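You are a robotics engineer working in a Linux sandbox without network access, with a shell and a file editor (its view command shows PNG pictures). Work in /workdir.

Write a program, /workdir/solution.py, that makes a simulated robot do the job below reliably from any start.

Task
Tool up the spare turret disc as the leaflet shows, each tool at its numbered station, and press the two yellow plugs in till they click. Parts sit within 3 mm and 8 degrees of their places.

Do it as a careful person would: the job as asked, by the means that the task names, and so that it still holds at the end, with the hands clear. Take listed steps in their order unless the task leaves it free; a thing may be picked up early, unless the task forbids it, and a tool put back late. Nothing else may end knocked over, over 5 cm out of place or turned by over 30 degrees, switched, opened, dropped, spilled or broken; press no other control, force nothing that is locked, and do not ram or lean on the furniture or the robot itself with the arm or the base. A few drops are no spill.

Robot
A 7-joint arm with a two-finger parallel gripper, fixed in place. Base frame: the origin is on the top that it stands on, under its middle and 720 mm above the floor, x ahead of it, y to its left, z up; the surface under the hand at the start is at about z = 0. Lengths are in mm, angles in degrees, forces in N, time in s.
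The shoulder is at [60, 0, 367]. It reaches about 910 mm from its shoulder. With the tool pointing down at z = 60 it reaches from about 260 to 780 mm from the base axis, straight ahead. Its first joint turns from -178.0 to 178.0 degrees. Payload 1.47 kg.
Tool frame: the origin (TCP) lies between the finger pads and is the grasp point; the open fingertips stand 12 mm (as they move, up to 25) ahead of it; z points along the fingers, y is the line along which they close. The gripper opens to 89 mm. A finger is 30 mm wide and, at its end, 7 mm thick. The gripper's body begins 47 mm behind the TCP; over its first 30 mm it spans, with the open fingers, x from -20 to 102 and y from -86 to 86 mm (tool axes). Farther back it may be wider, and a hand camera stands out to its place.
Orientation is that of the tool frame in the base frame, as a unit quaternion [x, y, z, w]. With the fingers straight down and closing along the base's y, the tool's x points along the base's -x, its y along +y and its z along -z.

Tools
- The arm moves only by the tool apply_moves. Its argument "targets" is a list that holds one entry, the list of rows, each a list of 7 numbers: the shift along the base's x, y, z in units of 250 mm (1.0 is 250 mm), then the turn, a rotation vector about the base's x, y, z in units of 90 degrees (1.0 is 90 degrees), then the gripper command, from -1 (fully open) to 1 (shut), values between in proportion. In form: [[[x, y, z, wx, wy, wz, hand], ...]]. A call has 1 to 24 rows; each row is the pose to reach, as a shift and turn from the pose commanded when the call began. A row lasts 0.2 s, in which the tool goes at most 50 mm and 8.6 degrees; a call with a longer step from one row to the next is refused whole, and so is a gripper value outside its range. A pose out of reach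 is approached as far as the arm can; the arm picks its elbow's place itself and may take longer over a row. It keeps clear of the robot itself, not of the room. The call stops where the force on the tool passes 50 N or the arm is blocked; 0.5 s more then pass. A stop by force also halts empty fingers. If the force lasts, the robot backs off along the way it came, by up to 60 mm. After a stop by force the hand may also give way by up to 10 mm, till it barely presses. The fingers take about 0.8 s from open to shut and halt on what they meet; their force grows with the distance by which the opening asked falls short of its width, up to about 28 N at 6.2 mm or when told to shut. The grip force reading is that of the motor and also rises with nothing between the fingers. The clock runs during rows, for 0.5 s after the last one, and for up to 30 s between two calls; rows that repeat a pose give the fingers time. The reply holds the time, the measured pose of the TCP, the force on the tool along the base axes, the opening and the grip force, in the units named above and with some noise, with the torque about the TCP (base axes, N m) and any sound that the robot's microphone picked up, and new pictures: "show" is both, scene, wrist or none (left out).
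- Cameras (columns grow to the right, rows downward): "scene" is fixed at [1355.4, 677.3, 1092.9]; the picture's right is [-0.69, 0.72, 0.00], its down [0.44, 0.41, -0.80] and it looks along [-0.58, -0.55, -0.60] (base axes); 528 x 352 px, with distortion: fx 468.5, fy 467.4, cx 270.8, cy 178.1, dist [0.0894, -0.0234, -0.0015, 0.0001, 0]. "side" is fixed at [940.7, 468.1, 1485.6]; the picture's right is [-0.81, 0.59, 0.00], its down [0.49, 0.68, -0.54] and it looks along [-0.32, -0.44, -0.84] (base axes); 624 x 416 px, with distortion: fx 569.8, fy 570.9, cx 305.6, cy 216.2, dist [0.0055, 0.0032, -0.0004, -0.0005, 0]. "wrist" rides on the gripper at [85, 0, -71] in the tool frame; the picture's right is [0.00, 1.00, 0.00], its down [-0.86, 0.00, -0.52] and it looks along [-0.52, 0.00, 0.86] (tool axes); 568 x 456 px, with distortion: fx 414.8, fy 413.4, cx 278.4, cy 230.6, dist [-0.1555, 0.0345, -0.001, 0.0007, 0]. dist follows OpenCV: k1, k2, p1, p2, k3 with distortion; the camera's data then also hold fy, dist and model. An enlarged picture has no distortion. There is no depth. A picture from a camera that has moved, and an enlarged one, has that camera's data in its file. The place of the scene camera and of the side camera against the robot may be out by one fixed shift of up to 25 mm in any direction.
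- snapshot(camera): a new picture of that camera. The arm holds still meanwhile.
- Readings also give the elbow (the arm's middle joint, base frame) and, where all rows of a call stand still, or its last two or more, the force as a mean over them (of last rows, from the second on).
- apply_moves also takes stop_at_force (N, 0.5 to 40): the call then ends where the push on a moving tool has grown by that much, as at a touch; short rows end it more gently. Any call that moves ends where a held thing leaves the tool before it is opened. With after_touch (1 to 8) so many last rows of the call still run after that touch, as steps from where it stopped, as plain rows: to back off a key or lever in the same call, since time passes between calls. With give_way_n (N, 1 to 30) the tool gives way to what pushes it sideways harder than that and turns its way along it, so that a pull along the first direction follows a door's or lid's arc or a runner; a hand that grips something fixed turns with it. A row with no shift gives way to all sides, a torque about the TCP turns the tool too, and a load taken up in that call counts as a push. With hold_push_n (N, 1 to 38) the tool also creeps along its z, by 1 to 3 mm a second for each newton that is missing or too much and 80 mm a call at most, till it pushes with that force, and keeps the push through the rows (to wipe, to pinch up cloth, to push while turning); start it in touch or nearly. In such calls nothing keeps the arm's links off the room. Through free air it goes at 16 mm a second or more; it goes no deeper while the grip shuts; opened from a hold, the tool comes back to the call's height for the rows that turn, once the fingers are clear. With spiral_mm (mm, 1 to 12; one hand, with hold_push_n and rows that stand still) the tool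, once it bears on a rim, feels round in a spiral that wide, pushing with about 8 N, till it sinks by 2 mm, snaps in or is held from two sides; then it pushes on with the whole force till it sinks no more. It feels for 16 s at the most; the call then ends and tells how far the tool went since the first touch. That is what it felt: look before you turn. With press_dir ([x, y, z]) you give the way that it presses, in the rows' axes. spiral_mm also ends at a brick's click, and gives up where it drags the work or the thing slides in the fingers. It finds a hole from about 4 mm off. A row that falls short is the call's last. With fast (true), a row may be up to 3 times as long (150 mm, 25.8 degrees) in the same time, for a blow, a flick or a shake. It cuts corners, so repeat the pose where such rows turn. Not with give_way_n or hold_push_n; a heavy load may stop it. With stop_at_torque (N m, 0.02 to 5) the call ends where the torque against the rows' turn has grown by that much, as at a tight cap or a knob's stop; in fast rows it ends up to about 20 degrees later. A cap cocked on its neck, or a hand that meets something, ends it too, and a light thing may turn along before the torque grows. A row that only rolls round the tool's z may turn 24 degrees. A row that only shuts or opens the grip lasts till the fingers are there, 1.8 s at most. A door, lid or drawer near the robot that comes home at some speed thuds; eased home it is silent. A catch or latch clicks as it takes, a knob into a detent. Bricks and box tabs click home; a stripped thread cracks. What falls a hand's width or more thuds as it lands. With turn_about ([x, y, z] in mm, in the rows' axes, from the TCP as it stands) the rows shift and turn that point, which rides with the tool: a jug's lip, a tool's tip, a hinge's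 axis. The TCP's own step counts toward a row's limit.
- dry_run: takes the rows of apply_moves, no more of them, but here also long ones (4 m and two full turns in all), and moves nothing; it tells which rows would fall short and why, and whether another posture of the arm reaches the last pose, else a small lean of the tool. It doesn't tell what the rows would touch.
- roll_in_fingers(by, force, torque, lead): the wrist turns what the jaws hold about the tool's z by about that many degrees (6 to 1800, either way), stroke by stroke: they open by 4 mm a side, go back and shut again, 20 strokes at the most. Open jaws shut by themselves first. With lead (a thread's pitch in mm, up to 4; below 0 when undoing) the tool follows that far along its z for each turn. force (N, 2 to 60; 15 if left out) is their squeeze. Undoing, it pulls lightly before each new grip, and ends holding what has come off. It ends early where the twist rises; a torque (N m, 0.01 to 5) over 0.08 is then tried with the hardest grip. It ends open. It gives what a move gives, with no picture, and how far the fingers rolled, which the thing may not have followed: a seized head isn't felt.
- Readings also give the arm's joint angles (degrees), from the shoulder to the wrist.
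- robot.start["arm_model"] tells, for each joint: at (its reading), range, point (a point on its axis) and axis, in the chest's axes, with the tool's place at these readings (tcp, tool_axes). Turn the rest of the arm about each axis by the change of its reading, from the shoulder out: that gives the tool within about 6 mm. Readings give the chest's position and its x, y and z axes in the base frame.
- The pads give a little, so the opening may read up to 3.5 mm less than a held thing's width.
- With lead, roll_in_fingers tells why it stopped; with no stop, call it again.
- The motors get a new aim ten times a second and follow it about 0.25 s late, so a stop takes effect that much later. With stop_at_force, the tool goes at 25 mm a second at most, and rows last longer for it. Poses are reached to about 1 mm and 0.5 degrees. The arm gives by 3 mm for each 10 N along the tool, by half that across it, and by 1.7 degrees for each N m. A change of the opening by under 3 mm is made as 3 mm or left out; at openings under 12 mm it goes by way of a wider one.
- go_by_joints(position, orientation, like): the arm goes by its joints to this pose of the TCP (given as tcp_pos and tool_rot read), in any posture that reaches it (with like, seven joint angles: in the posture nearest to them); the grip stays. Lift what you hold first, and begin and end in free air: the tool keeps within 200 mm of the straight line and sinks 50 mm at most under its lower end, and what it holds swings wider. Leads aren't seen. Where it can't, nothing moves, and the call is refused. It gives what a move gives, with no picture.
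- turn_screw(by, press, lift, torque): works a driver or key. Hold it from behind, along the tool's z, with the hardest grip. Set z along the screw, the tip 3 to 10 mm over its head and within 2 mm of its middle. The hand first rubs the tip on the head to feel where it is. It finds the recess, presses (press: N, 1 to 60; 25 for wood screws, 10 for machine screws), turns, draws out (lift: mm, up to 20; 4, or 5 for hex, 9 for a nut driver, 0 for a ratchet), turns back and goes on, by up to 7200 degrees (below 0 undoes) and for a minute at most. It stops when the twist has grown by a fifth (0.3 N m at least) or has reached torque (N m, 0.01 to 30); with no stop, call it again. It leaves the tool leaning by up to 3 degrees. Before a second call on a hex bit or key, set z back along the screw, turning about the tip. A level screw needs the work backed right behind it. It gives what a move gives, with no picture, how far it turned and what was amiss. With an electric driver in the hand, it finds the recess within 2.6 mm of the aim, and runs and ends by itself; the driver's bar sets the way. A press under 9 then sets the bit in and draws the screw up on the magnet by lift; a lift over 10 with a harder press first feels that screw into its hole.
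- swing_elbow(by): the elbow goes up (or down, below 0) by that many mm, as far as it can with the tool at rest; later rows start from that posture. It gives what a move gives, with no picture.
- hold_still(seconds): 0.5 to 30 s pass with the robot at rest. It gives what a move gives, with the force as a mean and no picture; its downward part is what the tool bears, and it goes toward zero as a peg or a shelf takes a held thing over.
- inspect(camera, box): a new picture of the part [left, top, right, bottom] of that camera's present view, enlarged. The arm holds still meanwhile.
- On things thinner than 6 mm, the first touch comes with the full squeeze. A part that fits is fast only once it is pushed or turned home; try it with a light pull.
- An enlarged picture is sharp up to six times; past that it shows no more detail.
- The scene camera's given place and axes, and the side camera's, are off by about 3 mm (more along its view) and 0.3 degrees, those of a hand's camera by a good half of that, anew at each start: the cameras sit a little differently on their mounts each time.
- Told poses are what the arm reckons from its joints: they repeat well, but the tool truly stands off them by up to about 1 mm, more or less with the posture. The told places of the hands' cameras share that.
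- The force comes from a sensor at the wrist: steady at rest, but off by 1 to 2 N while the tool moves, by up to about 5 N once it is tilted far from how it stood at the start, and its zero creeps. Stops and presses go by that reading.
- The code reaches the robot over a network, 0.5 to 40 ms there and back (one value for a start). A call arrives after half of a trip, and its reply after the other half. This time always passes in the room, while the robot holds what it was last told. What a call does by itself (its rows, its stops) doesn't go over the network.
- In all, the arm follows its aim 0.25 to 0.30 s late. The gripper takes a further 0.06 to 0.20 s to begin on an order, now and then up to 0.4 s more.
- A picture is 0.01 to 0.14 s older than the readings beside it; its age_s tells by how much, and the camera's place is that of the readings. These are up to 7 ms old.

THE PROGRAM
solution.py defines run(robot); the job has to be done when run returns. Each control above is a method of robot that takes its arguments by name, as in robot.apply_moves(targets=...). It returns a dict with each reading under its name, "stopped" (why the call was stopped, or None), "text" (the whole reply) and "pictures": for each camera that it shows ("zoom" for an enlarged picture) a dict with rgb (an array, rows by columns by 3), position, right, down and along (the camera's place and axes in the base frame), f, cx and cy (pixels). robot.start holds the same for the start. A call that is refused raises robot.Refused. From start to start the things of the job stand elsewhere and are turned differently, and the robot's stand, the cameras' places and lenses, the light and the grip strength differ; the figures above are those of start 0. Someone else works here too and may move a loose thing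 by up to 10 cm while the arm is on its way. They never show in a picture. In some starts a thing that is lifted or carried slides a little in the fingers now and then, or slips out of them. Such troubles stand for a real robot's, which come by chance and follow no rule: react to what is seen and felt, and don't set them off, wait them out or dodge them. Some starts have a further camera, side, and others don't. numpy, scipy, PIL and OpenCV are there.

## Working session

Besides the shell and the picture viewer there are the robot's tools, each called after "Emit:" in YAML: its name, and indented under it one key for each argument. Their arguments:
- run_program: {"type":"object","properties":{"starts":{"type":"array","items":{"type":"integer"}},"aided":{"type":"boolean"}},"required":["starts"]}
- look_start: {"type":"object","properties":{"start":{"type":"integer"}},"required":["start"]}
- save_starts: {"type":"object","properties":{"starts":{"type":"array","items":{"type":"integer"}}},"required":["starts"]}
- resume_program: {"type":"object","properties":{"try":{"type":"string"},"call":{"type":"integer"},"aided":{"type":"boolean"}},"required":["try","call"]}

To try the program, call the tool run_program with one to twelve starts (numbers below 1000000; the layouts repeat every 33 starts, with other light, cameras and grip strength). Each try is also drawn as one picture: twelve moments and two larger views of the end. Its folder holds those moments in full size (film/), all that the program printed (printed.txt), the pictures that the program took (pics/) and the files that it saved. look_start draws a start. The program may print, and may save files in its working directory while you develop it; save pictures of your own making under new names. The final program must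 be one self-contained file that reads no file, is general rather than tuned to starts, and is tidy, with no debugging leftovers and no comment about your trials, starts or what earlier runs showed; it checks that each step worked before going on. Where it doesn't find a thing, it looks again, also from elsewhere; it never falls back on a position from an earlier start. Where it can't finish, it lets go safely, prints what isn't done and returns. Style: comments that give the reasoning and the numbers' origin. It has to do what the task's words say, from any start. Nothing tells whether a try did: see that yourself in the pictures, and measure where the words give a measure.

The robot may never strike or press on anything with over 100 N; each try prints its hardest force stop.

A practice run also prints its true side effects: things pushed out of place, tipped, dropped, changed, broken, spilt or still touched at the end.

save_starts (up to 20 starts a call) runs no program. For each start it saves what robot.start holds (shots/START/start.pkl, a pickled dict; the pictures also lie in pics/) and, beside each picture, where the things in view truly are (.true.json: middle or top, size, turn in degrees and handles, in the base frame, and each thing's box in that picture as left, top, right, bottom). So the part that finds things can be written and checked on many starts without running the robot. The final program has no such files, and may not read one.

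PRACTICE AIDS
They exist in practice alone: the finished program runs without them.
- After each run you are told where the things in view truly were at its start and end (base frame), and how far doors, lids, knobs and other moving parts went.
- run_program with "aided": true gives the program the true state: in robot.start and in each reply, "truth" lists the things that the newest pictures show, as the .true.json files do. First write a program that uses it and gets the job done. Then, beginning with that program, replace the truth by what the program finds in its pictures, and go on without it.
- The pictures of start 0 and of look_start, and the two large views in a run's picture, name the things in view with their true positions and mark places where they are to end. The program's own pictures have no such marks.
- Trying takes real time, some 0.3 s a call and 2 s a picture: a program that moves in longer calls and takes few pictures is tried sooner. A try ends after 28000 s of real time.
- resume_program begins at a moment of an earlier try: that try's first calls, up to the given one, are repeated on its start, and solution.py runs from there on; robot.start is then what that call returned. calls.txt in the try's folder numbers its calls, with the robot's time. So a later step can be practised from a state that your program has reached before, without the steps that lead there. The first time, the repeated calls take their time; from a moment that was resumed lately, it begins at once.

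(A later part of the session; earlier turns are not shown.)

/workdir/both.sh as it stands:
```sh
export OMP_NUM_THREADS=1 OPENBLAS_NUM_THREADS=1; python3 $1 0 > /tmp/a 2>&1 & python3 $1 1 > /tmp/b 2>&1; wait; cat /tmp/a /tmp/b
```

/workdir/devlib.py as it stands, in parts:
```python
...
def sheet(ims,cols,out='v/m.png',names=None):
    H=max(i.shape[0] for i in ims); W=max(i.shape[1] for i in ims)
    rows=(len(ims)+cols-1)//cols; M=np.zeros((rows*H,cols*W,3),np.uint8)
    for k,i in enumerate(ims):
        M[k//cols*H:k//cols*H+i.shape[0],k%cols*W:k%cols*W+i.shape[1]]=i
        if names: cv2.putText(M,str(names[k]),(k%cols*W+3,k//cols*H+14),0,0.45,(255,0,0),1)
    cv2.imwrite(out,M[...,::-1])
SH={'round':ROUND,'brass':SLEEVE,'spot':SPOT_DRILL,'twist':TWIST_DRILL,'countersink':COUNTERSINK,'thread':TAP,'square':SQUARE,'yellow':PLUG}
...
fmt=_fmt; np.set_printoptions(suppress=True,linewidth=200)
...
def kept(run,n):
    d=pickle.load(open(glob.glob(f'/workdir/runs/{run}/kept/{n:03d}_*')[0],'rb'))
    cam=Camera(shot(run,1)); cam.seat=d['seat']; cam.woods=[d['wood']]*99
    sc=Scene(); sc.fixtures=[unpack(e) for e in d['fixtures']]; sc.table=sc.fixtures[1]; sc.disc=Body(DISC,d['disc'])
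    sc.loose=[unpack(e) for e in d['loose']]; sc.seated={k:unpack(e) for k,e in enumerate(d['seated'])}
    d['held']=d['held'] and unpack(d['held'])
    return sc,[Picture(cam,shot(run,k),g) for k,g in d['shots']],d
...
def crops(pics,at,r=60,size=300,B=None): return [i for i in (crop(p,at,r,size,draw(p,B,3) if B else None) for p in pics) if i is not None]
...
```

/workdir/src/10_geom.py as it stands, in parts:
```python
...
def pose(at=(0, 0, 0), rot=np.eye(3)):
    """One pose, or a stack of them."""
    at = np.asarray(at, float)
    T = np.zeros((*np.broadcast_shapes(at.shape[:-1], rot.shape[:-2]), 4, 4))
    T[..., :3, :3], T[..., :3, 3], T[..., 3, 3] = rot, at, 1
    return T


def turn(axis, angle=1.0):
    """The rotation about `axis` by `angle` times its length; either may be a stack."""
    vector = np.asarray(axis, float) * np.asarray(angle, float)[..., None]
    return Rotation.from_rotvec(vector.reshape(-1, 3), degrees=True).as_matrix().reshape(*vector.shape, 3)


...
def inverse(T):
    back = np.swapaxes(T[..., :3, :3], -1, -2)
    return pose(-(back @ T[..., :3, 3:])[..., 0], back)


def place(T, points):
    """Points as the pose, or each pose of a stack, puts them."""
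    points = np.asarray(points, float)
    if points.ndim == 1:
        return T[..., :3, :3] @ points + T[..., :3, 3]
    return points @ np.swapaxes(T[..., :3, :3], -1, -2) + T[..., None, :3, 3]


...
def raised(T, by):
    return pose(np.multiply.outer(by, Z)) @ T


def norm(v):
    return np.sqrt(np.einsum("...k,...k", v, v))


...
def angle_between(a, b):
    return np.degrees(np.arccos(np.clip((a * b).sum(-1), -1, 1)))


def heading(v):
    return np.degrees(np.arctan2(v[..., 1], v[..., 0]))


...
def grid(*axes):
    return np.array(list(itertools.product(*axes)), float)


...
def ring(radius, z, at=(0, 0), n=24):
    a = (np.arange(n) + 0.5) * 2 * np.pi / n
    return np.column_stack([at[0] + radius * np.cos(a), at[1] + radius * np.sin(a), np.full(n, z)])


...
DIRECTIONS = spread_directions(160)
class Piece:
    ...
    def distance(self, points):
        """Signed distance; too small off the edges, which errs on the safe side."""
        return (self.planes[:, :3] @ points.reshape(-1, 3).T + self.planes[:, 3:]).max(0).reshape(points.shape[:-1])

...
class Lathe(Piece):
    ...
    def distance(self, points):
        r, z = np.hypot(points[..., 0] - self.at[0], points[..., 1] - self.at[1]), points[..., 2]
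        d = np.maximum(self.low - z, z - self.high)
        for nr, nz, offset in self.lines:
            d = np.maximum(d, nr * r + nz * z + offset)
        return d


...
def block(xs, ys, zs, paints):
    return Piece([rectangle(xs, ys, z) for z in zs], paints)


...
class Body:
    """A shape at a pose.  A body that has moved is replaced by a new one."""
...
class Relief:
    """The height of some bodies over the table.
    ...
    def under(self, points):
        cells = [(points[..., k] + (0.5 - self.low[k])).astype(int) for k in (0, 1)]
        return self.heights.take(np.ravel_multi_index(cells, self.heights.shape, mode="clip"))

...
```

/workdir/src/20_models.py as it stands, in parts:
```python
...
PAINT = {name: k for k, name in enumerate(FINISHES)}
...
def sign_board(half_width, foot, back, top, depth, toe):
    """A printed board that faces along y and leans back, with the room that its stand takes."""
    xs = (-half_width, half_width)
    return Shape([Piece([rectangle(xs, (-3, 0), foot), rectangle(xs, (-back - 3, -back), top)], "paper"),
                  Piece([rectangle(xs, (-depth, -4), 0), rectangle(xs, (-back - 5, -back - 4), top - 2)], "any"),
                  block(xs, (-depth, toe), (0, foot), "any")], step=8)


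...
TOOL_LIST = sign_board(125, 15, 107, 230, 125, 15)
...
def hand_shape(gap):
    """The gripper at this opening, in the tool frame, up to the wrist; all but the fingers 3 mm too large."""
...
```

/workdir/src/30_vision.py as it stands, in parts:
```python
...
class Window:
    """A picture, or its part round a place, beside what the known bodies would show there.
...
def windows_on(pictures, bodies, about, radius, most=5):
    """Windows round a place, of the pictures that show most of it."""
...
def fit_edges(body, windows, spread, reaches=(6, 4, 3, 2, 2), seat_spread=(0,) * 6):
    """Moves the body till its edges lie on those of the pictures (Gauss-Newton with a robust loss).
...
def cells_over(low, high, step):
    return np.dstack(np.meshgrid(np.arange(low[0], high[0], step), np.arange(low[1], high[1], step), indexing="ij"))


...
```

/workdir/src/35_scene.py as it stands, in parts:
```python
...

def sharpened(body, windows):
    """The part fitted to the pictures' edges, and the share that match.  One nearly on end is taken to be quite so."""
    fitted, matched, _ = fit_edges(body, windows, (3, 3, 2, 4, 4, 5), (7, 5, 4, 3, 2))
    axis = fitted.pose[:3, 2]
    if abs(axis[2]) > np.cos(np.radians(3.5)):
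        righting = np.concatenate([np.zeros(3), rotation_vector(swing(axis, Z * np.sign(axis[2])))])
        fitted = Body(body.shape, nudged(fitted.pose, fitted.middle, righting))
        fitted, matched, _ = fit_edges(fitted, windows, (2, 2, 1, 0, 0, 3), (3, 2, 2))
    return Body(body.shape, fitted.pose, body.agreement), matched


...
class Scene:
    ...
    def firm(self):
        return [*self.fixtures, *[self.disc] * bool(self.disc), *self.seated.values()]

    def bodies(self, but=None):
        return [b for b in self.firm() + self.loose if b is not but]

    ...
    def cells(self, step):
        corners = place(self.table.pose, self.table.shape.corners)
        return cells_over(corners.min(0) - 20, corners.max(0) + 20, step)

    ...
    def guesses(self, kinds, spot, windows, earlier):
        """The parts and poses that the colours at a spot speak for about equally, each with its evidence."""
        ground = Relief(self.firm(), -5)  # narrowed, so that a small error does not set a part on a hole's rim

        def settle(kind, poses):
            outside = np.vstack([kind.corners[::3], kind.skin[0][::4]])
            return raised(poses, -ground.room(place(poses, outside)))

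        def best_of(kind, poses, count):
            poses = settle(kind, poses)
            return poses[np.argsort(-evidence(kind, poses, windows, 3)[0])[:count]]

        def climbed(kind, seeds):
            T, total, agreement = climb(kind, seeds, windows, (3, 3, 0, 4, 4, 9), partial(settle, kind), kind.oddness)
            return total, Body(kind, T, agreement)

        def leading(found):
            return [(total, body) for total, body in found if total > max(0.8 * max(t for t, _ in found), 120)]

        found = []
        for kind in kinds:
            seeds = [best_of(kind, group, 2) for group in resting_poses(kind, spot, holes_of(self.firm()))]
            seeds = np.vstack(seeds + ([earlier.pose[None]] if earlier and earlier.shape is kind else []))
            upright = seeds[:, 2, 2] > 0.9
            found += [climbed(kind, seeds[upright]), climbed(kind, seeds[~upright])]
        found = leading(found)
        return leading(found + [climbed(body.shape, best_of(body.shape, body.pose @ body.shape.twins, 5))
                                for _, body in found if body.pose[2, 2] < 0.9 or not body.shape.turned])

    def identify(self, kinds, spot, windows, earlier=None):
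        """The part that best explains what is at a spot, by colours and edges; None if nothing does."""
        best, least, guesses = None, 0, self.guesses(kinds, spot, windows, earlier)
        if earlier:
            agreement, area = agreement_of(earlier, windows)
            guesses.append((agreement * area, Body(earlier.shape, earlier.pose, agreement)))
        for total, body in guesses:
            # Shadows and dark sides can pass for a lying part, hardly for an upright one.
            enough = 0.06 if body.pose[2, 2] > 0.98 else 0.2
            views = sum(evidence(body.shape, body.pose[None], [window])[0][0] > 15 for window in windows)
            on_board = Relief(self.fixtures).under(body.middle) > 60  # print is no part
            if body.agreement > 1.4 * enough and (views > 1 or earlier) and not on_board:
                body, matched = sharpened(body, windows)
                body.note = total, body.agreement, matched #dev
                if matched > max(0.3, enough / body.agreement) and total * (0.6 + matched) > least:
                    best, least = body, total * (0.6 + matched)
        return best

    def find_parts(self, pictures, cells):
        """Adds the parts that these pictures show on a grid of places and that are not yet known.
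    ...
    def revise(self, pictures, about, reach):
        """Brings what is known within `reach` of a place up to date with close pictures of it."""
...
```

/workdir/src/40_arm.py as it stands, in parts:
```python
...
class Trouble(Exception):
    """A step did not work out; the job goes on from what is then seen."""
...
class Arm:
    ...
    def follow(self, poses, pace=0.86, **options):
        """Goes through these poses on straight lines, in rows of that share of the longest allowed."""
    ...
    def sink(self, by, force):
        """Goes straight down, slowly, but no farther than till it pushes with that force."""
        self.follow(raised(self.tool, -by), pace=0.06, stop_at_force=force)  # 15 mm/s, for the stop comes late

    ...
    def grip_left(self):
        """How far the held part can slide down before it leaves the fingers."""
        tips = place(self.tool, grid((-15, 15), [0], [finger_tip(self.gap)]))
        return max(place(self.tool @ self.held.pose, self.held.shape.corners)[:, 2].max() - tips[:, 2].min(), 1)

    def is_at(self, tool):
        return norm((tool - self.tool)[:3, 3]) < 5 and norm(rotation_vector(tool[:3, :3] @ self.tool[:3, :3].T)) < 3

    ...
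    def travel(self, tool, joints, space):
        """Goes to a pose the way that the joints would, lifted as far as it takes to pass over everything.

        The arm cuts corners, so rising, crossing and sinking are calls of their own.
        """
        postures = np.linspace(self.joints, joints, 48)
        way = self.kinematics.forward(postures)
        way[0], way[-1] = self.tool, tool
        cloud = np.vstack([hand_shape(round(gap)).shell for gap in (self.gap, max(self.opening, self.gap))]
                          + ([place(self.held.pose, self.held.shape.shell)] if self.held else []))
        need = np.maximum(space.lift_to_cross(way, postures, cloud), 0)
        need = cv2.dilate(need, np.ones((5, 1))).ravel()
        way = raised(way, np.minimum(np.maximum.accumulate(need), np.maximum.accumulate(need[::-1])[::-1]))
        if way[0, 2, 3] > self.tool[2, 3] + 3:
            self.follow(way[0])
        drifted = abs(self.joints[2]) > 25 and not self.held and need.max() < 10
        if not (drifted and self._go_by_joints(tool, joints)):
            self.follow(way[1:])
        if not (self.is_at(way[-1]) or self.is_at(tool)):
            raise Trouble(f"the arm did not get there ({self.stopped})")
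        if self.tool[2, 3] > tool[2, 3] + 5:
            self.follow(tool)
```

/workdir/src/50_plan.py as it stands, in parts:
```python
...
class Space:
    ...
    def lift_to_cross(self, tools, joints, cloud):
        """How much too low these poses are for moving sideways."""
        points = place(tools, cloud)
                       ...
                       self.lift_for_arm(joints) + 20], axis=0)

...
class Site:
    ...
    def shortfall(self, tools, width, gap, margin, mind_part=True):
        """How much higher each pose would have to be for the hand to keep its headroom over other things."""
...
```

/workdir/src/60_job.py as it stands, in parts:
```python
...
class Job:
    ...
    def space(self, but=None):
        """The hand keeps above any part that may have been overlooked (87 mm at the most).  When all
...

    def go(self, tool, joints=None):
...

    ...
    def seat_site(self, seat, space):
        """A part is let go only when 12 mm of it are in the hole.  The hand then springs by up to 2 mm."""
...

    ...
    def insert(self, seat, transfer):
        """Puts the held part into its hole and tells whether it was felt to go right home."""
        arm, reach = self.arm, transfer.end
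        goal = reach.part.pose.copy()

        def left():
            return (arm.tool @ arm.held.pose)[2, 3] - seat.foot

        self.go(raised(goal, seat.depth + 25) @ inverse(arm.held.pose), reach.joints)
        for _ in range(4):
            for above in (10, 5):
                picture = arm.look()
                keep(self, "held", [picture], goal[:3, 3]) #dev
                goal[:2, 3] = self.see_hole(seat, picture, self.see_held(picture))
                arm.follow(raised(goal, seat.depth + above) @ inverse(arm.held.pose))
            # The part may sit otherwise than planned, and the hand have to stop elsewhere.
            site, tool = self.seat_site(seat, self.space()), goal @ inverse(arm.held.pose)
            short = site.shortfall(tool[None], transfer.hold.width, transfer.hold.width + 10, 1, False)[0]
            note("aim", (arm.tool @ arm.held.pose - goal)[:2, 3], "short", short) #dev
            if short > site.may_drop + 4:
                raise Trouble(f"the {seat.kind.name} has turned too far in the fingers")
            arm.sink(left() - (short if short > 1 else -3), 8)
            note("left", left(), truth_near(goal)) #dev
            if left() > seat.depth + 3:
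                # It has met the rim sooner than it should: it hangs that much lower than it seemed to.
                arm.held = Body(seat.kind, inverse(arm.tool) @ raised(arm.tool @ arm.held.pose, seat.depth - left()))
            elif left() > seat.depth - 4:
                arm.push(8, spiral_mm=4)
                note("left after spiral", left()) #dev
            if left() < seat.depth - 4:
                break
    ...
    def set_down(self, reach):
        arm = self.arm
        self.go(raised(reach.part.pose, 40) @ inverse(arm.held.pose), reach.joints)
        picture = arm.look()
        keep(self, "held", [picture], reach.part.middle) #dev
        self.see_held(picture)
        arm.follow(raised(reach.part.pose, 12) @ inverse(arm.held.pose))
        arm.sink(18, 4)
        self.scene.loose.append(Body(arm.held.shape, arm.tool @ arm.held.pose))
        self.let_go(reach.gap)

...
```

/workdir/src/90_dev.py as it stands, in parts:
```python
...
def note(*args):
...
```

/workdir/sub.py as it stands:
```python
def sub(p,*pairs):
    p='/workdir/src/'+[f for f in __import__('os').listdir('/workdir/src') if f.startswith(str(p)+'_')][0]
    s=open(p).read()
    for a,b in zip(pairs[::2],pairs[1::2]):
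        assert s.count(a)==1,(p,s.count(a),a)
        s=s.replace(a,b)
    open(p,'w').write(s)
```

View /workdir/v/m.png

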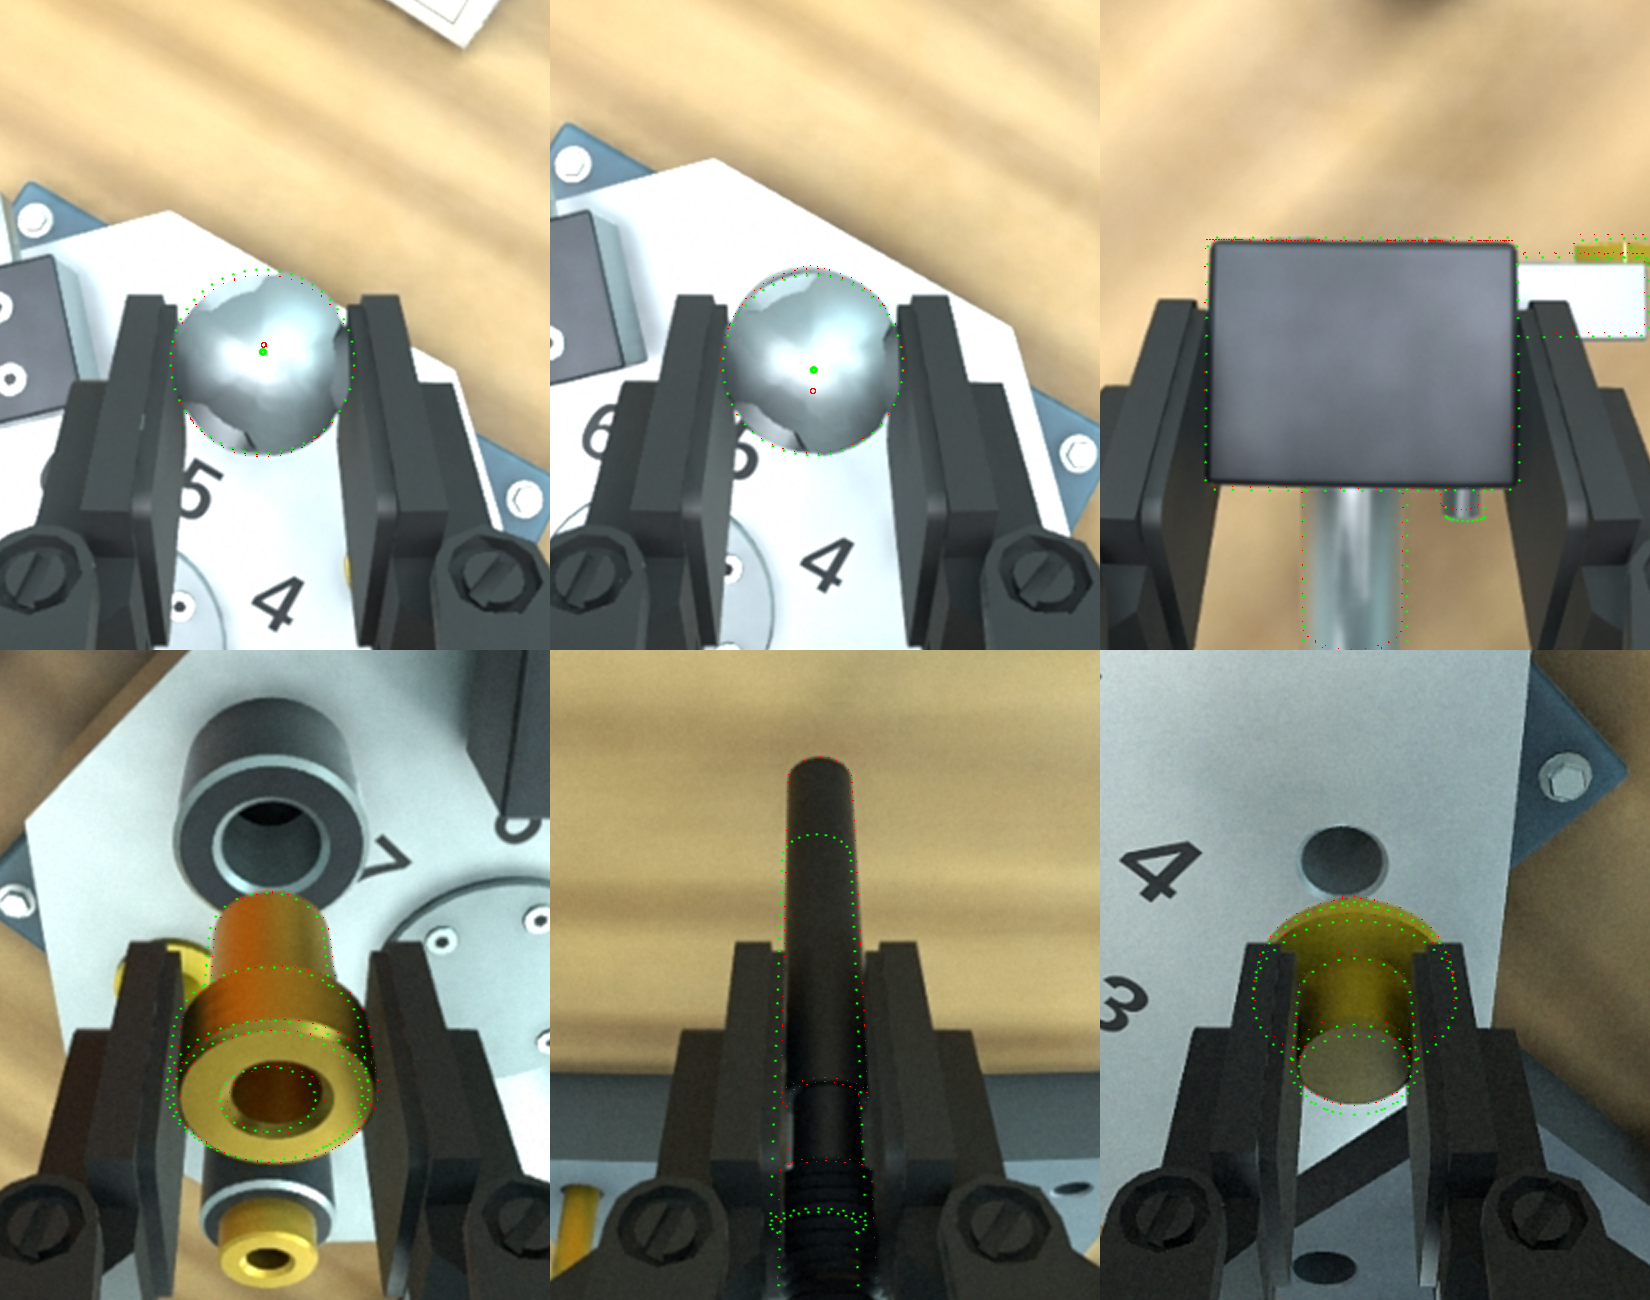

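```bash
cd /workdir && python3 - <<'EOF'
from sub import sub
sub(40, '''    def is_at(self, tool):
''', '''    def sag(self):
        """The room kept under the held part beyond the usual 25 mm: a drill can slide by 40 mm and still be held."""
        return np.clip(self.grip_left() - 20, 0, 25)

    def is_at(self, tool):
''', '''        cloud = np.vstack([hand_shape(round(gap)).shell for gap in (self.gap, max(self.opening, self.gap))]
                          + ([place(self.held.pose, self.held.shape.shell)] if self.held else []))
        need = np.maximum(space.lift_to_cross(way, postures, cloud), 0)
        need = cv2.dilate(need, np.ones((5, 1))).ravel()
''', '''        needs = [space.lift_to_cross(way, postures, hand_shape(round(gap)).shell)
                 for gap in (self.gap, max(self.opening, self.gap))]
        if self.held:
            needs.append(space.lift_to_cross(way, postures, place(self.held.pose, self.held.shape.shell)) + self.sag())
        need = cv2.dilate(np.max(needs, axis=0, initial=0), np.ones((5, 1))).ravel()
''')
sub(60, '''        self.go(raised(goal, seat.depth + 25) @ inverse(arm.held.pose), reach.joints)
''', '''        site = self.seat_site(seat, self.space())
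        self.go(raised(goal, seat.depth + 25 + arm.sag()) @ inverse(arm.held.pose), reach.joints)
''', '''                arm.follow(raised(goal, seat.depth + above) @ inverse(arm.held.pose))
            # The part may sit otherwise than planned, and the hand have to stop elsewhere.
            site, tool = self.seat_site(seat, self.space()), goal @ inverse(arm.held.pose)
            short = site.shortfall(tool[None], transfer.hold.width, transfer.hold.width + 10, 1, False)[0]
            note("aim", (arm.tool @ arm.held.pose - goal)[:2, 3], "short", short) #dev
            if short > site.may_drop + 4:
                raise Trouble(f"the {seat.kind.name} has turned too far in the fingers")
''', '''                # The part may sit otherwise than planned, and the hand have to stop elsewhere.
                tool = goal @ inverse(arm.held.pose)
                short = site.shortfall(tool[None], transfer.hold.width, transfer.hold.width + 10, 1, False)[0]
                if short > site.may_drop + 4:
                    raise Trouble(f"the {seat.kind.name} has turned too far in the fingers")
                arm.follow(raised(tool, seat.depth + above), stop_at_force=8)
            note("aim", (arm.tool @ arm.held.pose - goal)[:2, 3], "short", short, arm.stopped or "") #dev
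''', '''        self.go(raised(reach.part.pose, 40) @ inverse(arm.held.pose), reach.joints)
''', '''        self.go(raised(reach.part.pose, 40 + arm.sag()) @ inverse(arm.held.pose), reach.joints)
''', '''        arm.follow(raised(reach.part.pose, 12) @ inverse(arm.held.pose))
        arm.sink(18, 4)
''', '''        arm.follow(raised(reach.part.pose, 12) @ inverse(arm.held.pose), stop_at_force=8)
        arm.sink((arm.tool @ arm.held.pose - reach.part.pose)[2, 3] + 6, 4)
''')
EOF
grep -h "EXTRA" runs/02[345]_*/log.txt | wc -l; for r in runs/024_* runs/025_*; do grep -H -E "EXTRA|WRONG|MISSING" $r/log.txt | sed 's/runs.//; s/.log.txt//' | cut -c1-150; done | head -70
```

```text
128
024_start15:220  395.6     close MISSING round holder [287.0, 196.0, 32.0] T180
024_start15:311  552.4     close MISSING spot drill [172.0, -233.0, 45.0] T0
024_start16:378  623.3     close EXTRA thread tap [-126.5 -312.7 21.3] T111 (467.63 0.63 0.32)
024_start16:406  659.2     search EXTRA spot drill [-119.5 -639.1 28.2] T90 (659.32 0.57 0.38)
024_start16:434  703.5     search EXTRA spot drill [-17.4 -640.7 30.2] T90 (797.98 0.57 0.71)
024_start16:434  703.5     search EXTRA spot drill [-69.9 -636.5 64.9] T12 (308.95 0.46 0.43)
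024_start16:438  719.3     close EXTRA spot drill [-14.8 -642.4 29.6] T89 (611.15 0.53 0.44)
024_start16:438  719.3     close EXTRA spot drill [-94.2 -641.6 29.6] T93 (666.76 0.60 0.39)
024_start16:540  870.5     search EXTRA spot drill [-111.0 -639.8 30.6] T86 (762.30 0.53 0.39)
024_start16:544  886.5     close EXTRA spot drill [-121.0 -638.3 30.7] T99 (490.73 0.53 0.43)
024_start20:330  555.5     close WRONG sleeve for spot drill [346 148  96] e[0.2 0.3 -19.0] T0/0 dy0 0
024_start20:330  555.5     close WRONG round holder for sleeve [346 148  77] e[0.2 0.3 -25.0] T0/0 dy0 0
024_start20:330  555.5     close MISSING round holder [347.0, 148.0, 52.0] T0
024_start20:355  589.7     search WRONG sleeve for spot drill [346 148  96] e[0.2 0.3 -19.0] T0/0 dy0 0
024_start20:355  589.7     search WRONG round holder for sleeve [346 148  77] e[0.2 0.3 -25.0] T0/0 dy0 0
024_start20:355  589.7     search MISSING round holder [347.0, 148.0, 52.0] T0
024_start20:379  625.7     search WRONG sleeve for spot drill [346 148  96] e[0.2 0.3 -19.0] T0/0 dy0 0
024_start20:379  625.7     search WRONG round holder for sleeve [346 148  77] e[0.2 0.3 -25.0] T0/0 dy0 0
024_start20:379  625.7     search MISSING round holder [347.0, 148.0, 52.0] T0
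024_start20:455  749.1     search WRONG sleeve for spot drill [346 148  96] e[0.2 0.3 -19.0] T0/0 dy0 0
024_start20:455  749.1     search WRONG round holder for sleeve [346 148  77] e[0.2 0.3 -25.0] T0/0 dy0 0
024_start20:455  749.1     search MISSING round holder [347.0, 148.0, 52.0] T0
024_start20:479  786.1     search WRONG sleeve for spot drill [346 148  96] e[0.2 0.3 -19.0] T0/0 dy0 0
024_start20:479  786.1     search WRONG round holder for sleeve [346 148  77] e[0.2 0.3 -25.0] T0/0 dy0 0
024_start20:479  786.1     search MISSING round holder [347.0, 148.0, 52.0] T0
024_start20:479  786.1     search EXTRA spot drill [503.9 176.1 49.7] T91 (976.26 0.45 0.47)
024_start22:341  561.6     close WRONG sleeve for spot drill [ 299 -140   96] e[-0.1 0.3 -19.0] T0/0 dy0 0
024_start22:341  561.6     close MISSING sleeve [299.0, -140.0, 77.0] T0
024_start22:365  594.9     search WRONG sleeve for spot drill [ 299 -140   96] e[-0.1 0.3 -19.0] T0/0 dy0 0
024_start22:365  594.9     search MISSING sleeve [299.0, -140.0, 77.0] T0
024_start22:389  636.2     search WRONG sleeve for spot drill [ 299 -140   96] e[-0.1 0.3 -19.0] T0/0 dy0 0
024_start22:389  636.2     search MISSING sleeve [299.0, -140.0, 77.0] T0
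024_start22:460  753.8     search WRONG sleeve for spot drill [ 299 -140   96] e[-0.1 0.3 -19.0] T0/0 dy0 0
024_start22:460  753.8     search MISSING sleeve [299.0, -140.0, 77.0] T0
024_start22:484  788.0     search WRONG sleeve for spot drill [ 299 -140   96] e[-0.1 0.3 -19.0] T0/0 dy0 0
024_start22:484  788.0     search MISSING sleeve [299.0, -140.0, 77.0] T0
024_start23:383  642.1     close WRONG sleeve for spot drill [346 148  96] e[0.4 0.3 -19.0] T0/0 dy0 0
024_start23:383  642.1     close MISSING sleeve [346.0, 148.0, 77.0] T0
024_start23:408  677.5     search WRONG sleeve for spot drill [346 148  96] e[0.4 0.3 -19.0] T0/0 dy0 0
024_start23:408  677.5     search MISSING sleeve [346.0, 148.0, 77.0] T0
024_start23:408  677.5     search EXTRA thread tap [133.4 -165.9 14.0] T99 (674.14 0.66 0.39)
024_start23:432  713.2     search WRONG sleeve for spot drill [346 148  96] e[0.4 0.3 -19.0] T0/0 dy0 0
024_start23:432  713.2     search MISSING sleeve [346.0, 148.0, 77.0] T0
024_start23:508  840.4     search WRONG sleeve for spot drill [346 148  96] e[0.4 0.3 -19.0] T0/0 dy0 0
024_start23:508  840.4     search MISSING sleeve [346.0, 148.0, 77.0] T0
024_start23:508  840.4     search EXTRA thread tap [132.7 -166.0 15.1] T99 (722.96 0.59 0.47)
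024_start23:532  875.8     search WRONG sleeve for spot drill [346 148  96] e[0.4 0.3 -19.0] T0/0 dy0 0
024_start23:532  875.8     search MISSING sleeve [346.0, 148.0, 77.0] T0
024_start23:532  875.8     search EXTRA thread tap [132.9 -168.0 14.4] T98 (756.86 0.55 0.41)
024_start23:532  875.8     search EXTRA spot drill [509.3 -325.5 22.5] T89 (766.55 0.40 0.56)
024_start24:157  258.1     close MISSING round holder [418.0, -73.0, 20.0] T90
024_start24:248  421.3     close MISSING round holder [213.0, -276.0, 70.0] T90
025_start13: 31   42.8     survey EXTRA spot drill [56.4 -641.8 41.3] T78 (554.77 0.36 0.60)
025_start28: 31   41.6     survey MISSING spot drill [57.0, -286.0, 45.0] T0
025_start30:259  422.7     close EXTRA thread tap [-178.5 -258.4 29.2] T89 (983.69 0.66 0.41)
025_start30:325  526.7     close EXTRA spot drill [-172.1 -249.8 16.2] T76 (152.49 0.40 0.57)
025_start32: 31   43.4     survey EXTRA spot drill [-2.1 -640.6 19.3] T90 (1096.20 0.47 0.62)
025_start32: 31   43.4     survey EXTRA spot drill [51.8 -640.7 19.1] T89 (542.97 0.43 0.72)
025_start32: 31   43.4     survey EXTRA spot drill [127.6 -640.7 18.5] T89 (515.53 0.42 0.71)
025_start32:343  617.1     close EXTRA spot drill [-16.8 -307.4 3.2] T89 (305.39 0.41 0.76)
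025_start32:360  644.5     close MISSING spot drill [272.0, -222.0, 79.0] T51
025_start32:368  662.4     close EXTRA spot drill [-12.8 -638.8 23.5] T91 (486.75 0.49 0.43)
025_start32:375  674.0     close EXTRA spot drill [77.9 -645.4 33.5] T89 (639.26 0.40 0.51)
025_start32:386  690.5     close EXTRA spot drill [83.7 -307.1 2.8] T90 (210.41 0.38 0.71)
025_start32:396  713.6     close EXTRA spot drill [-17.3 -306.1 0.3] T89 (135.12 0.30 0.66)
025_start32:436  772.5     search EXTRA spot drill [135.8 -639.9 29.7] T90 (644.56 0.42 0.58)
025_start32:440  791.3     close MISSING spot drill [272.0, -222.0, 79.0] T51
025_start32:473  837.8     search MISSING spot drill [272.0, -222.0, 79.0] T51
025_start32:473  837.8     search EXTRA spot drill [-15.5 -639.3 31.4] T89 (687.03 0.49 0.60)
025_start32:473  837.8     search EXTRA spot drill [66.5 -640.3 22.6] T90 (474.22 0.43 0.49)
```

```bash
cd /workdir && grep -n "kept" runs/025_start32/log.txt | awk '$3>650' | grep -E "close|search" | head; cat > t20.py <<'EOF'
from devlib import *
ims=[]
for run,n in (('025_start32',82),('025_start32',83),('024_start16',int(sys.argv[1]))):
    sc,pics,d=kept(run,n)
    b=[f for f in sc.fixtures if f.shape is TOOL_LIST][0]; print(b.pose[:3,3],heading(b.pose[:3,0]))
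    for p in pics[:2]:
        w=Window(p,sc.firm(),cells=600); m=(w.paint==PAINT['any']).reshape(456,568)
        im=p.rgb.copy(); e=m^cv2.erode(m.astype(np.uint8),np.ones((2,2))).astype(bool); im[e]=(255,0,0); ims.append(im)
sheet(ims,3)
EOF
grep kept runs/024_start16/log.txt | awk '$2>705 && $2<720'
```

```text
84:105  209.1 kept 17 close pics [34, 35]
104:128  254.8 kept 22 close pics [40, 41]
121:148  283.3 kept 27 close pics [46, 47]
125:152  290.5 kept 28 close pics [48, 49]
145:172  325.2 kept 33 close pics [54, 55]
162:191  361.4 kept 38 close pics [60, 61]
166:195  369.6 kept 39 close pics [62, 63]
175:207  389.6 kept 41 close pics [65, 66]
178:211  397.4 kept 42 close pics [67, 68]
195:230  430.0 kept 47 close pics [73, 74]
438  719.3 kept 92 close pics [156, 157]
```

```bash
cd /workdir && python3 t20.py 92
```

```text
[  75.82545938 -635.51463854    0.        ] -0.0696852858394758
[  75.82545938 -635.51463854    0.        ] -0.0696852858394758
[ -30.04205751 -637.01386427    0.        ] -0.04891409785803994
```

View /workdir/v/m.png

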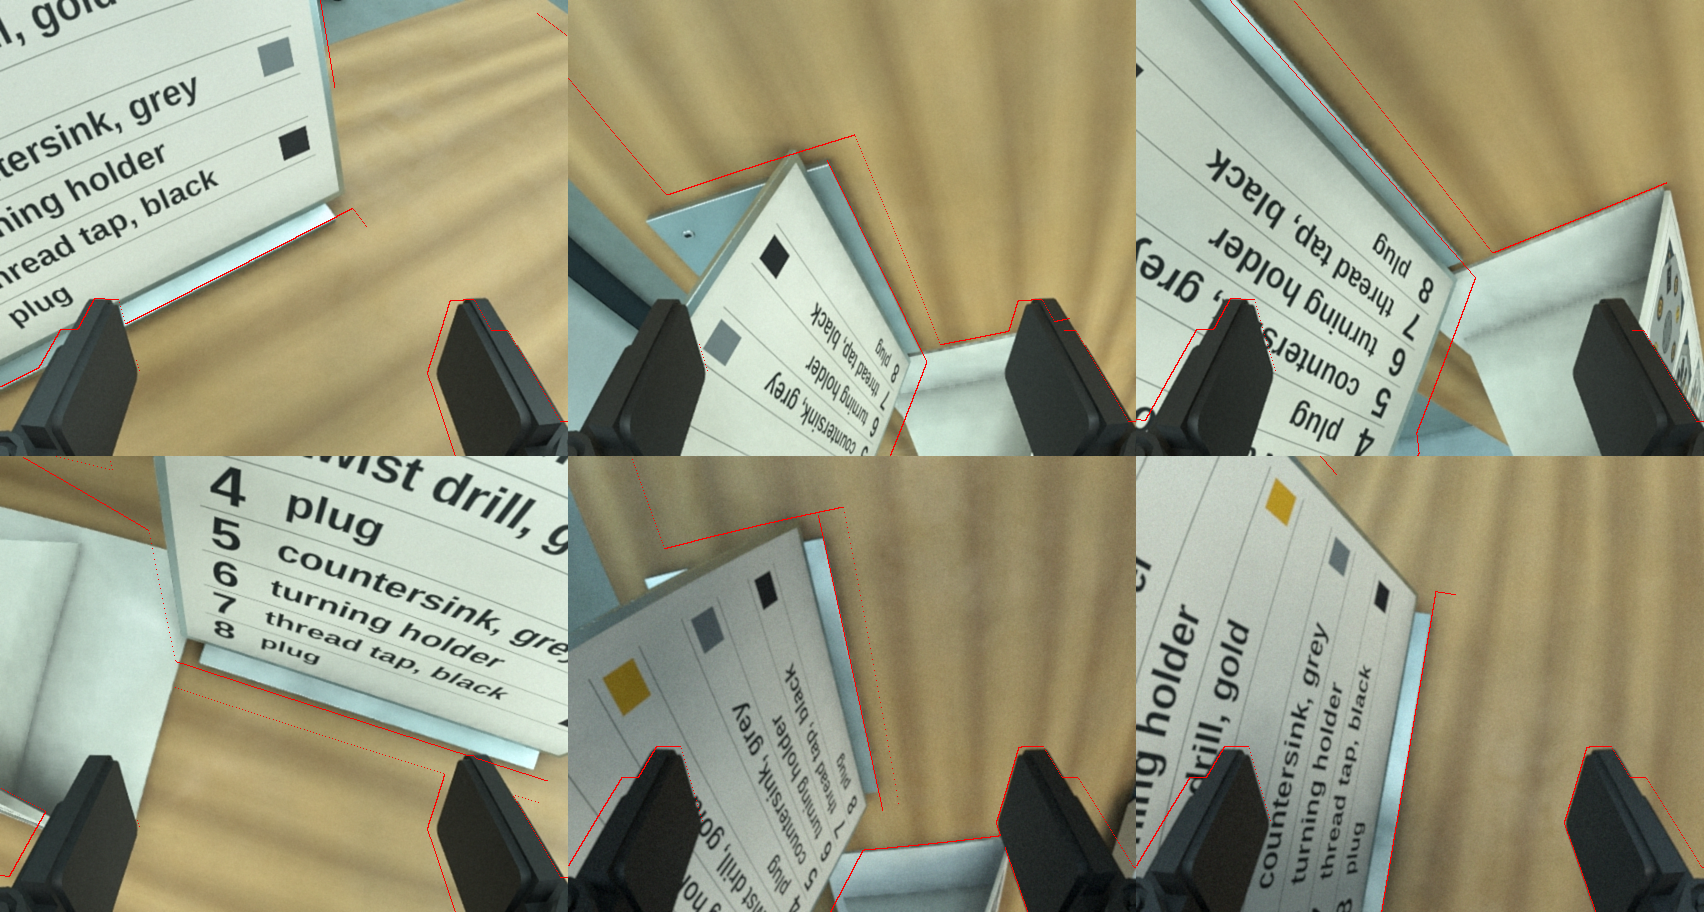

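```bash
cd /workdir && cat > t21.py <<'EOF'
from devlib import *
S=[]
for run,ns in (('025_start32',(1,82,83)),('024_start16',(1,92))):
    pics=[]
    for n in ns:
        sc,p,d=kept(run,n); pics+=p
    b=[f for f in sc.fixtures if f.shape is TOOL_LIST][0]
    W=windows_on(pics,[f for f in sc.firm() if f is not b],b.middle,190,8); S.append((b,W))
for foot,back,top,hw in grid((15,20,24,28,32,36),(92,98,104),(222,226,230),(125,)):
    sh=sign_board(hw,foot,back,top,125,15); r=[]
    for b,W in S:
        f,m,_=fit_edges(Body(sh,b.pose@pose((0,-(foot-15)/2,0))),W,(5,8,0,0,0,1),(10,8,6,4,3,2,2)); r+=[m,(inverse(b.pose)@f.pose)[1,3]]
    if r[0]+r[2]>0.75: print(foot,back,top,np.round(r,2))
EOF
python3 t21.py
```

```text
28.0 104.0 230.0 [  0.39 -10.13   0.42 -10.72]
```

```bash
cd /workdir && sed -i 's/grid((15,20,24,28,32,36),(92,98,104),(222,226,230),(125,))/grid((26,27,28,29,30),(101,104,107,110),(228,230,233,236),(124,125,126.5))/; s/>0.75/>0.82/' t21.py && python3 t21.py
```

```text
26.0 104.0 230.0 [  0.39 -10.38   0.46 -10.74]
26.0 104.0 236.0 [  0.47 -10.59   0.38 -11.23]
26.0 104.0 236.0 [  0.46 -10.62   0.44 -10.65]
26.0 107.0 230.0 [  0.48 -10.64   0.39 -11.18]
26.0 107.0 230.0 [  0.49 -10.63   0.44 -10.62]
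26.0 107.0 230.0 [  0.47 -10.7    0.4  -10.63]
26.0 107.0 233.0 [ 0.41 -9.26  0.43 -9.75]
27.0 104.0 230.0 [  0.4  -10.3    0.44 -10.69]
27.0 104.0 236.0 [  0.46 -10.44   0.38 -11.03]
27.0 104.0 236.0 [  0.47 -10.46   0.38 -10.91]
27.0 104.0 236.0 [  0.44 -10.49   0.41 -10.84]
27.0 107.0 230.0 [  0.46 -10.44   0.37 -11.15]
27.0 107.0 230.0 [  0.46 -10.48   0.43 -10.58]
27.0 107.0 230.0 [  0.45 -10.52   0.38 -10.61]
27.0 107.0 233.0 [ 0.42 -9.39  0.41 -9.71]
28.0 104.0 236.0 [  0.44 -10.3    0.4  -10.89]
28.0 104.0 236.0 [  0.43 -10.33   0.4  -10.76]
28.0 107.0 230.0 [  0.43 -10.31   0.42 -10.53]
28.0 107.0 233.0 [ 0.44 -9.47  0.4  -9.76]
28.0 107.0 233.0 [ 0.44 -9.45  0.39 -9.68]
29.0 107.0 233.0 [ 0.47 -9.39  0.39 -9.7 ]
29.0 107.0 233.0 [ 0.47 -9.36  0.38 -9.64]
30.0 107.0 233.0 [ 0.47 -9.22  0.37 -9.66]
30.0 107.0 233.0 [ 0.48 -9.22  0.38 -9.61]
30.0 110.0 228.0 [ 0.44 -9.03  0.38 -9.29]
```

```bash
cd /workdir && python3 - <<'EOF'
from sub import sub
sub(20, '''block(xs, (-depth, toe), (0, foot), "any")], step=8)''', '''block(xs, (-depth, toe), (0, min(foot, 6)), "any")], step=8)''',
'''TOOL_LIST = sign_board(125, 15, 107, 230, 125, 15)''', '''TOOL_LIST = sign_board(125, 26, 107, 230, 118, 20)''')
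EOF
cat >> devlib.py <<'EOF'
_kept=kept
def kept(run,n):
    sc,pics,d=_kept(run,n)
    if run<'026': sc.fixtures=[Body(f.shape,f.pose@pose((0,-10.6,0))) if f.shape is TOOL_LIST else f for f in sc.fixtures]
    return sc,pics,d
EOF
cat > t22.py <<'EOF'
from devlib import *
ims=[]
for n in (81,92):
    sc,pics,d=kept('025_start32',n); print(d['about'])
    ims+=crops(pics,(272,-222,79),90,450)
sheet(ims,4)
EOF
python3 t22.py
```

```text
[ 300.43100943 -191.15518299   30.        ]
[ 271.78612536 -211.1780324    60.61273521]
```

View /workdir/v/m.png

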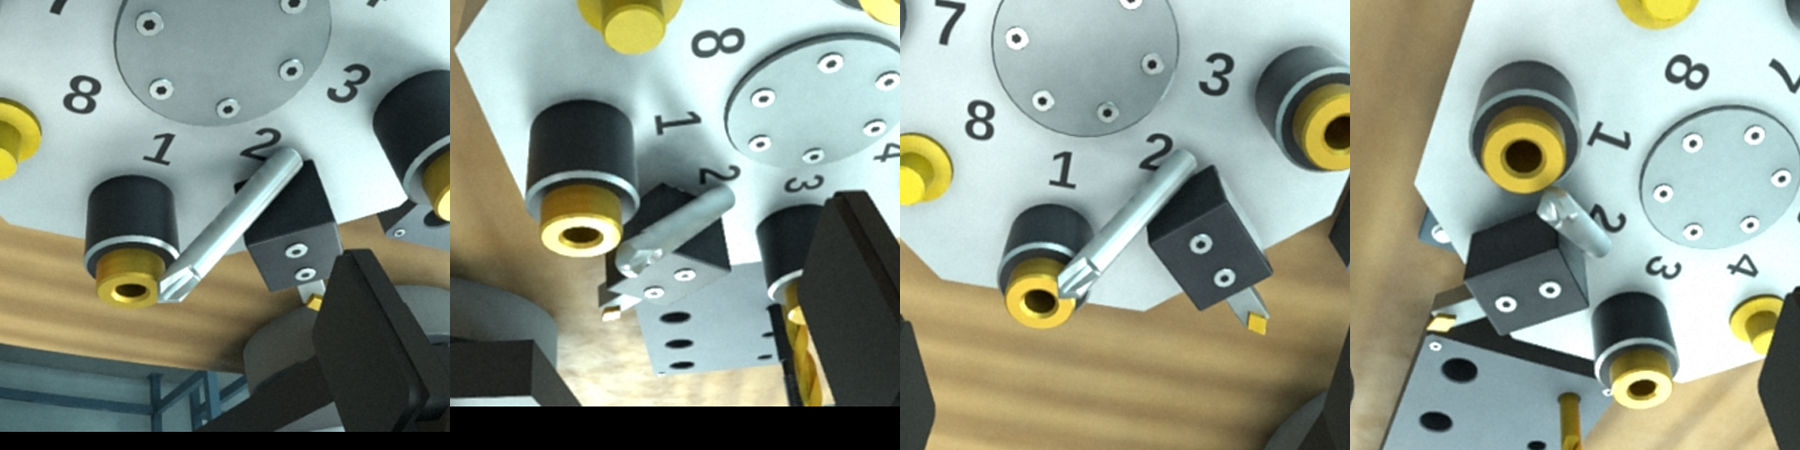

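```bash
cd /workdir && python3 - <<'EOF'
from sub import sub
sub(35, '''def sharpened(body, windows):''', '''def leaning_poses(kind, spot):
    """Poses of every slant round a spot, for a part that has fallen against something."""
    slants = turn(Z, heading(DIRECTIONS)) @ turn(Y, angle_between(DIRECTIONS, Z))
    x, y, roll = (grid((-9, 0, 9), (-9, 0, 9), [0]) if kind.turned else grid([0], [0], range(0, 360, 30))).T
    poses = pose(np.column_stack([x + spot[0], y + spot[1], 0 * x]), slants[:, None] @ turn(Z, roll))
    return poses.reshape(-1, 4, 4) @ pose(-kind.heart)


def can_stay(part, others):
    """Whether a part is inside nothing and has its weight over the places where it touches, give or take 5 mm."""
    points = place(part.pose, part.shape.shell)
    gaps = np.min([other.shape.distance(place(inverse(other.pose), points)) for other in others], axis=0)
    touching = points[gaps < max(gaps.min(), 0) + 4, :2] - place(part.pose, part.shape.heart)[:2]
    return -5 < gaps.min() < 6 and (touching @ ring(1, 0)[:, :2].T).max(0).min() > -5


def sharpened(body, windows):''',
'''        ground = Relief(self.firm(), -5)  # narrowed, so that a small error does not set a part on a hole's rim
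''', '''        ground = Relief(self.firm(), -6)  # narrowed, so that a small error does not set a part on a hole's rim
        props = Relief(self.bodies())
''',
'''            found += [climbed(kind, seeds[upright]), climbed(kind, seeds[~upright])]
''', '''            found += [climbed(kind, seeds[upright]), climbed(kind, seeds[~upright])]
            if np.ptp(props.under(cells_over(spot - kind.radius, spot + kind.radius, 4))) > 5:
                found.append(climbed(kind, best_of(kind, leaning_poses(kind, spot), 6)))
''',
'''                if matched > max(0.3, enough / body.agreement) and total * (0.6 + matched) > least:
''', '''                possible = body.pose[2, 2] > 0.9 or can_stay(body, self.bodies())
                if possible and matched > max(0.3, enough / body.agreement) and total * (0.6 + matched) > least:
''')
EOF
cat > t23.py <<'EOF'
# regression: all close/search/survey pictures in which something lies, or that went wrong.  python3 t23.py shard ; env RUNS, MODE=bad|odd|all
from devlib import *
def cases(mode):
    out=[]
    for run in sorted(os.path.basename(r) for g in os.environ.get('RUNS','02[3-9]_*').split() for r in glob.glob('runs/'+g)):
        cur=None; flag={}
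        for l in open(f'runs/{run}/log.txt'):
            w=l.split()
            if len(w)>4 and w[2]=='kept': cur=int(w[3]) if w[4] in('close','search','survey') else None; flag[cur]=0
            elif cur and len(w)>3 and w[2] in('close','search','survey'):
                if any(k in l for k in('EXTRA','WRONG','MISSING')): flag[cur]=2
                elif 'T0/0' not in l and 'T0/1 ' not in l: flag[cur]=max(flag[cur],1)
        out+=[(run,n) for n,f in flag.items() if n and f>={'bad':2,'odd':1,'all':0}[mode]]
    return out
def redo(run,n):
    sc,pics,d=kept(run,n); th=[t for t in d['truth'] if t['name'].split()[0] in SH]
    # drop old ghosts
    sc.loose=[b for b in sc.loose if any(SH[t['name'].split()[0]] is b.shape and norm(b.middle-t['centre'])<30 for t in th) or norm((b.middle-d['about'])[:2])<30]
    if d['tag']=='close':
        sc.revise(pics,d['about'],110); near=lambda p,r:norm((p-d['about'])[:2])<r
    else:
        sc.loose=[]; sc.find_parts(pics,sc.cells(4)); near=lambda p,r:True
    B=sc.loose+list(sc.seated.values()); out=[]
    for t in th:
        c=np.array(t['centre']); S=SH[t['name'].split()[0]]
        b=min([b for b in B if b.shape is S],key=lambda b:norm(b.middle-c),default=None)
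        if b is None or norm(b.middle-c)>25:
            if near(c,80): out.append('MISSING %s %s T%d'%(S.name,np.int_(c),t['tilt']))
            continue
        B.remove(b); tilt=angle_between(b.pose[:3,2],Z)
        if near(c,60) and hasattr(b,'note') and (norm(b.middle-c)>(4 if d['tag']=='close' else 7) or abs(tilt-t['tilt'])>9): out.append('off %s %s e%s T%d/%d %s'%(S.name,np.int_(c),fmt(b.middle-c),tilt,t['tilt'],fmt(b.note)))
    out+=['GHOST %s %s T%d %s'%(b.shape.name,np.int_(b.middle),angle_between(b.pose[:3,2],Z),fmt(b.note)) for b in B if hasattr(b,'note')]
    return sc,pics,d,out
if __name__=='__main__':
    C=cases(os.environ.get('MODE','bad')); T=[]
    C=[c for c in C if c[0]!='023_start3']
    for run,n in C[int(sys.argv[1])::2]:
        t=time.time(); sc,pics,d,out=redo(run,n); T.append(time.time()-t)
        for o in out: print(run,n,d['tag'],o,flush=True)
    import resource; print(len(T),'time',np.mean(T),np.max(T),'MB',resource.getrusage(0).ru_maxrss//1024)
EOF
time RUNS="024_* 025_*" bash both.sh t23.py
```

```text
024_start15 44 close MISSING round holder [287 196  32] T180
024_start16 91 search GHOST spot drill [ 111 -193   49] T5 (154.51 0.18 0.39)
024_start20 79 search MISSING spot drill [346 148  96] T0
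024_start20 93 search MISSING spot drill [346 148  96] T0
024_start22 79 search MISSING spot drill [ 299 -140   96] T0
024_start22 92 search MISSING spot drill [ 299 -140   96] T0
024_start23 88 search MISSING spot drill [346 148  96] T0
024_start23 102 search MISSING spot drill [346 148  96] T0
025_start28 1 survey MISSING spot drill [  57 -286   45] T0
025_start32 85 close MISSING thread tap [  63 -286   56] T0
025_start32 85 close GHOST thread tap [  61 -286   81] T0 (947.89 0.75 0.48)
025_start32 91 search MISSING spot drill [ 272 -222   79] T51
025_start32 91 search off thread tap [  28 -512    6] e[2.1 3.3 6.2] T89/90 (2546.53 0.52 0.60)
025_start32 95 search off spot drill [ 272 -222   79] e[-2.2 -1.0 2.9] T129/51 (1252.67 0.47 0.44)
025_start32 95 search off thread tap [  28 -512    6] e[2.0 2.5 6.4] T92/90 (2819.64 0.55 0.73)
025_start32 111 search off spot drill [ 272 -222   79] e[-3.3 -1.1 1.6] T130/51 (1335.11 0.51 0.48)
025_start32 113 search off spot drill [ 272 -222   79] e[-0.3 1.6 -5.6] T129/51 (1347.39 0.47 0.43)
22 time 13.648573821241206 26.130239009857178 MB 257
024_start20 78 search MISSING spot drill [346 148  96] T0
024_start20 92 search MISSING spot drill [346 148  96] T0
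024_start20 92 search GHOST spot drill [284  68  46] T12 (157.36 0.21 0.31)
024_start22 80 search MISSING spot drill [ 299 -140   96] T0
024_start22 93 search MISSING spot drill [ 299 -140   96] T0
024_start23 87 search MISSING spot drill [346 148  96] T0
024_start23 101 search MISSING spot drill [346 148  96] T0
024_start24 25 close off round holder [411 -67  25] e[6.3 -5.8 -5.2] T89/91 (2535.04 0.78 0.76)
024_start24 25 close MISSING round holder [418 -73  20] T90
025_start32 1 survey off sleeve [  52 -360   19] e[1.6 1.5 6.8] T0/0 (2668.03 0.70 0.68)
025_start32 87 close GHOST thread tap [  63 -285   82] T0 (601.80 0.83 0.69)
025_start32 92 close MISSING spot drill [ 272 -222   79] T51
025_start32 110 close MISSING spot drill [ 272 -222   79] T51
025_start32 112 close MISSING spot drill [ 272 -222   79] T51
025_start32 115 close MISSING spot drill [ 272 -222   79] T51
22 time 10.662959770722823 26.60396718978882 MB 258
real	5m0.926s
user	8m43.181s
sys	0m7.638s
```

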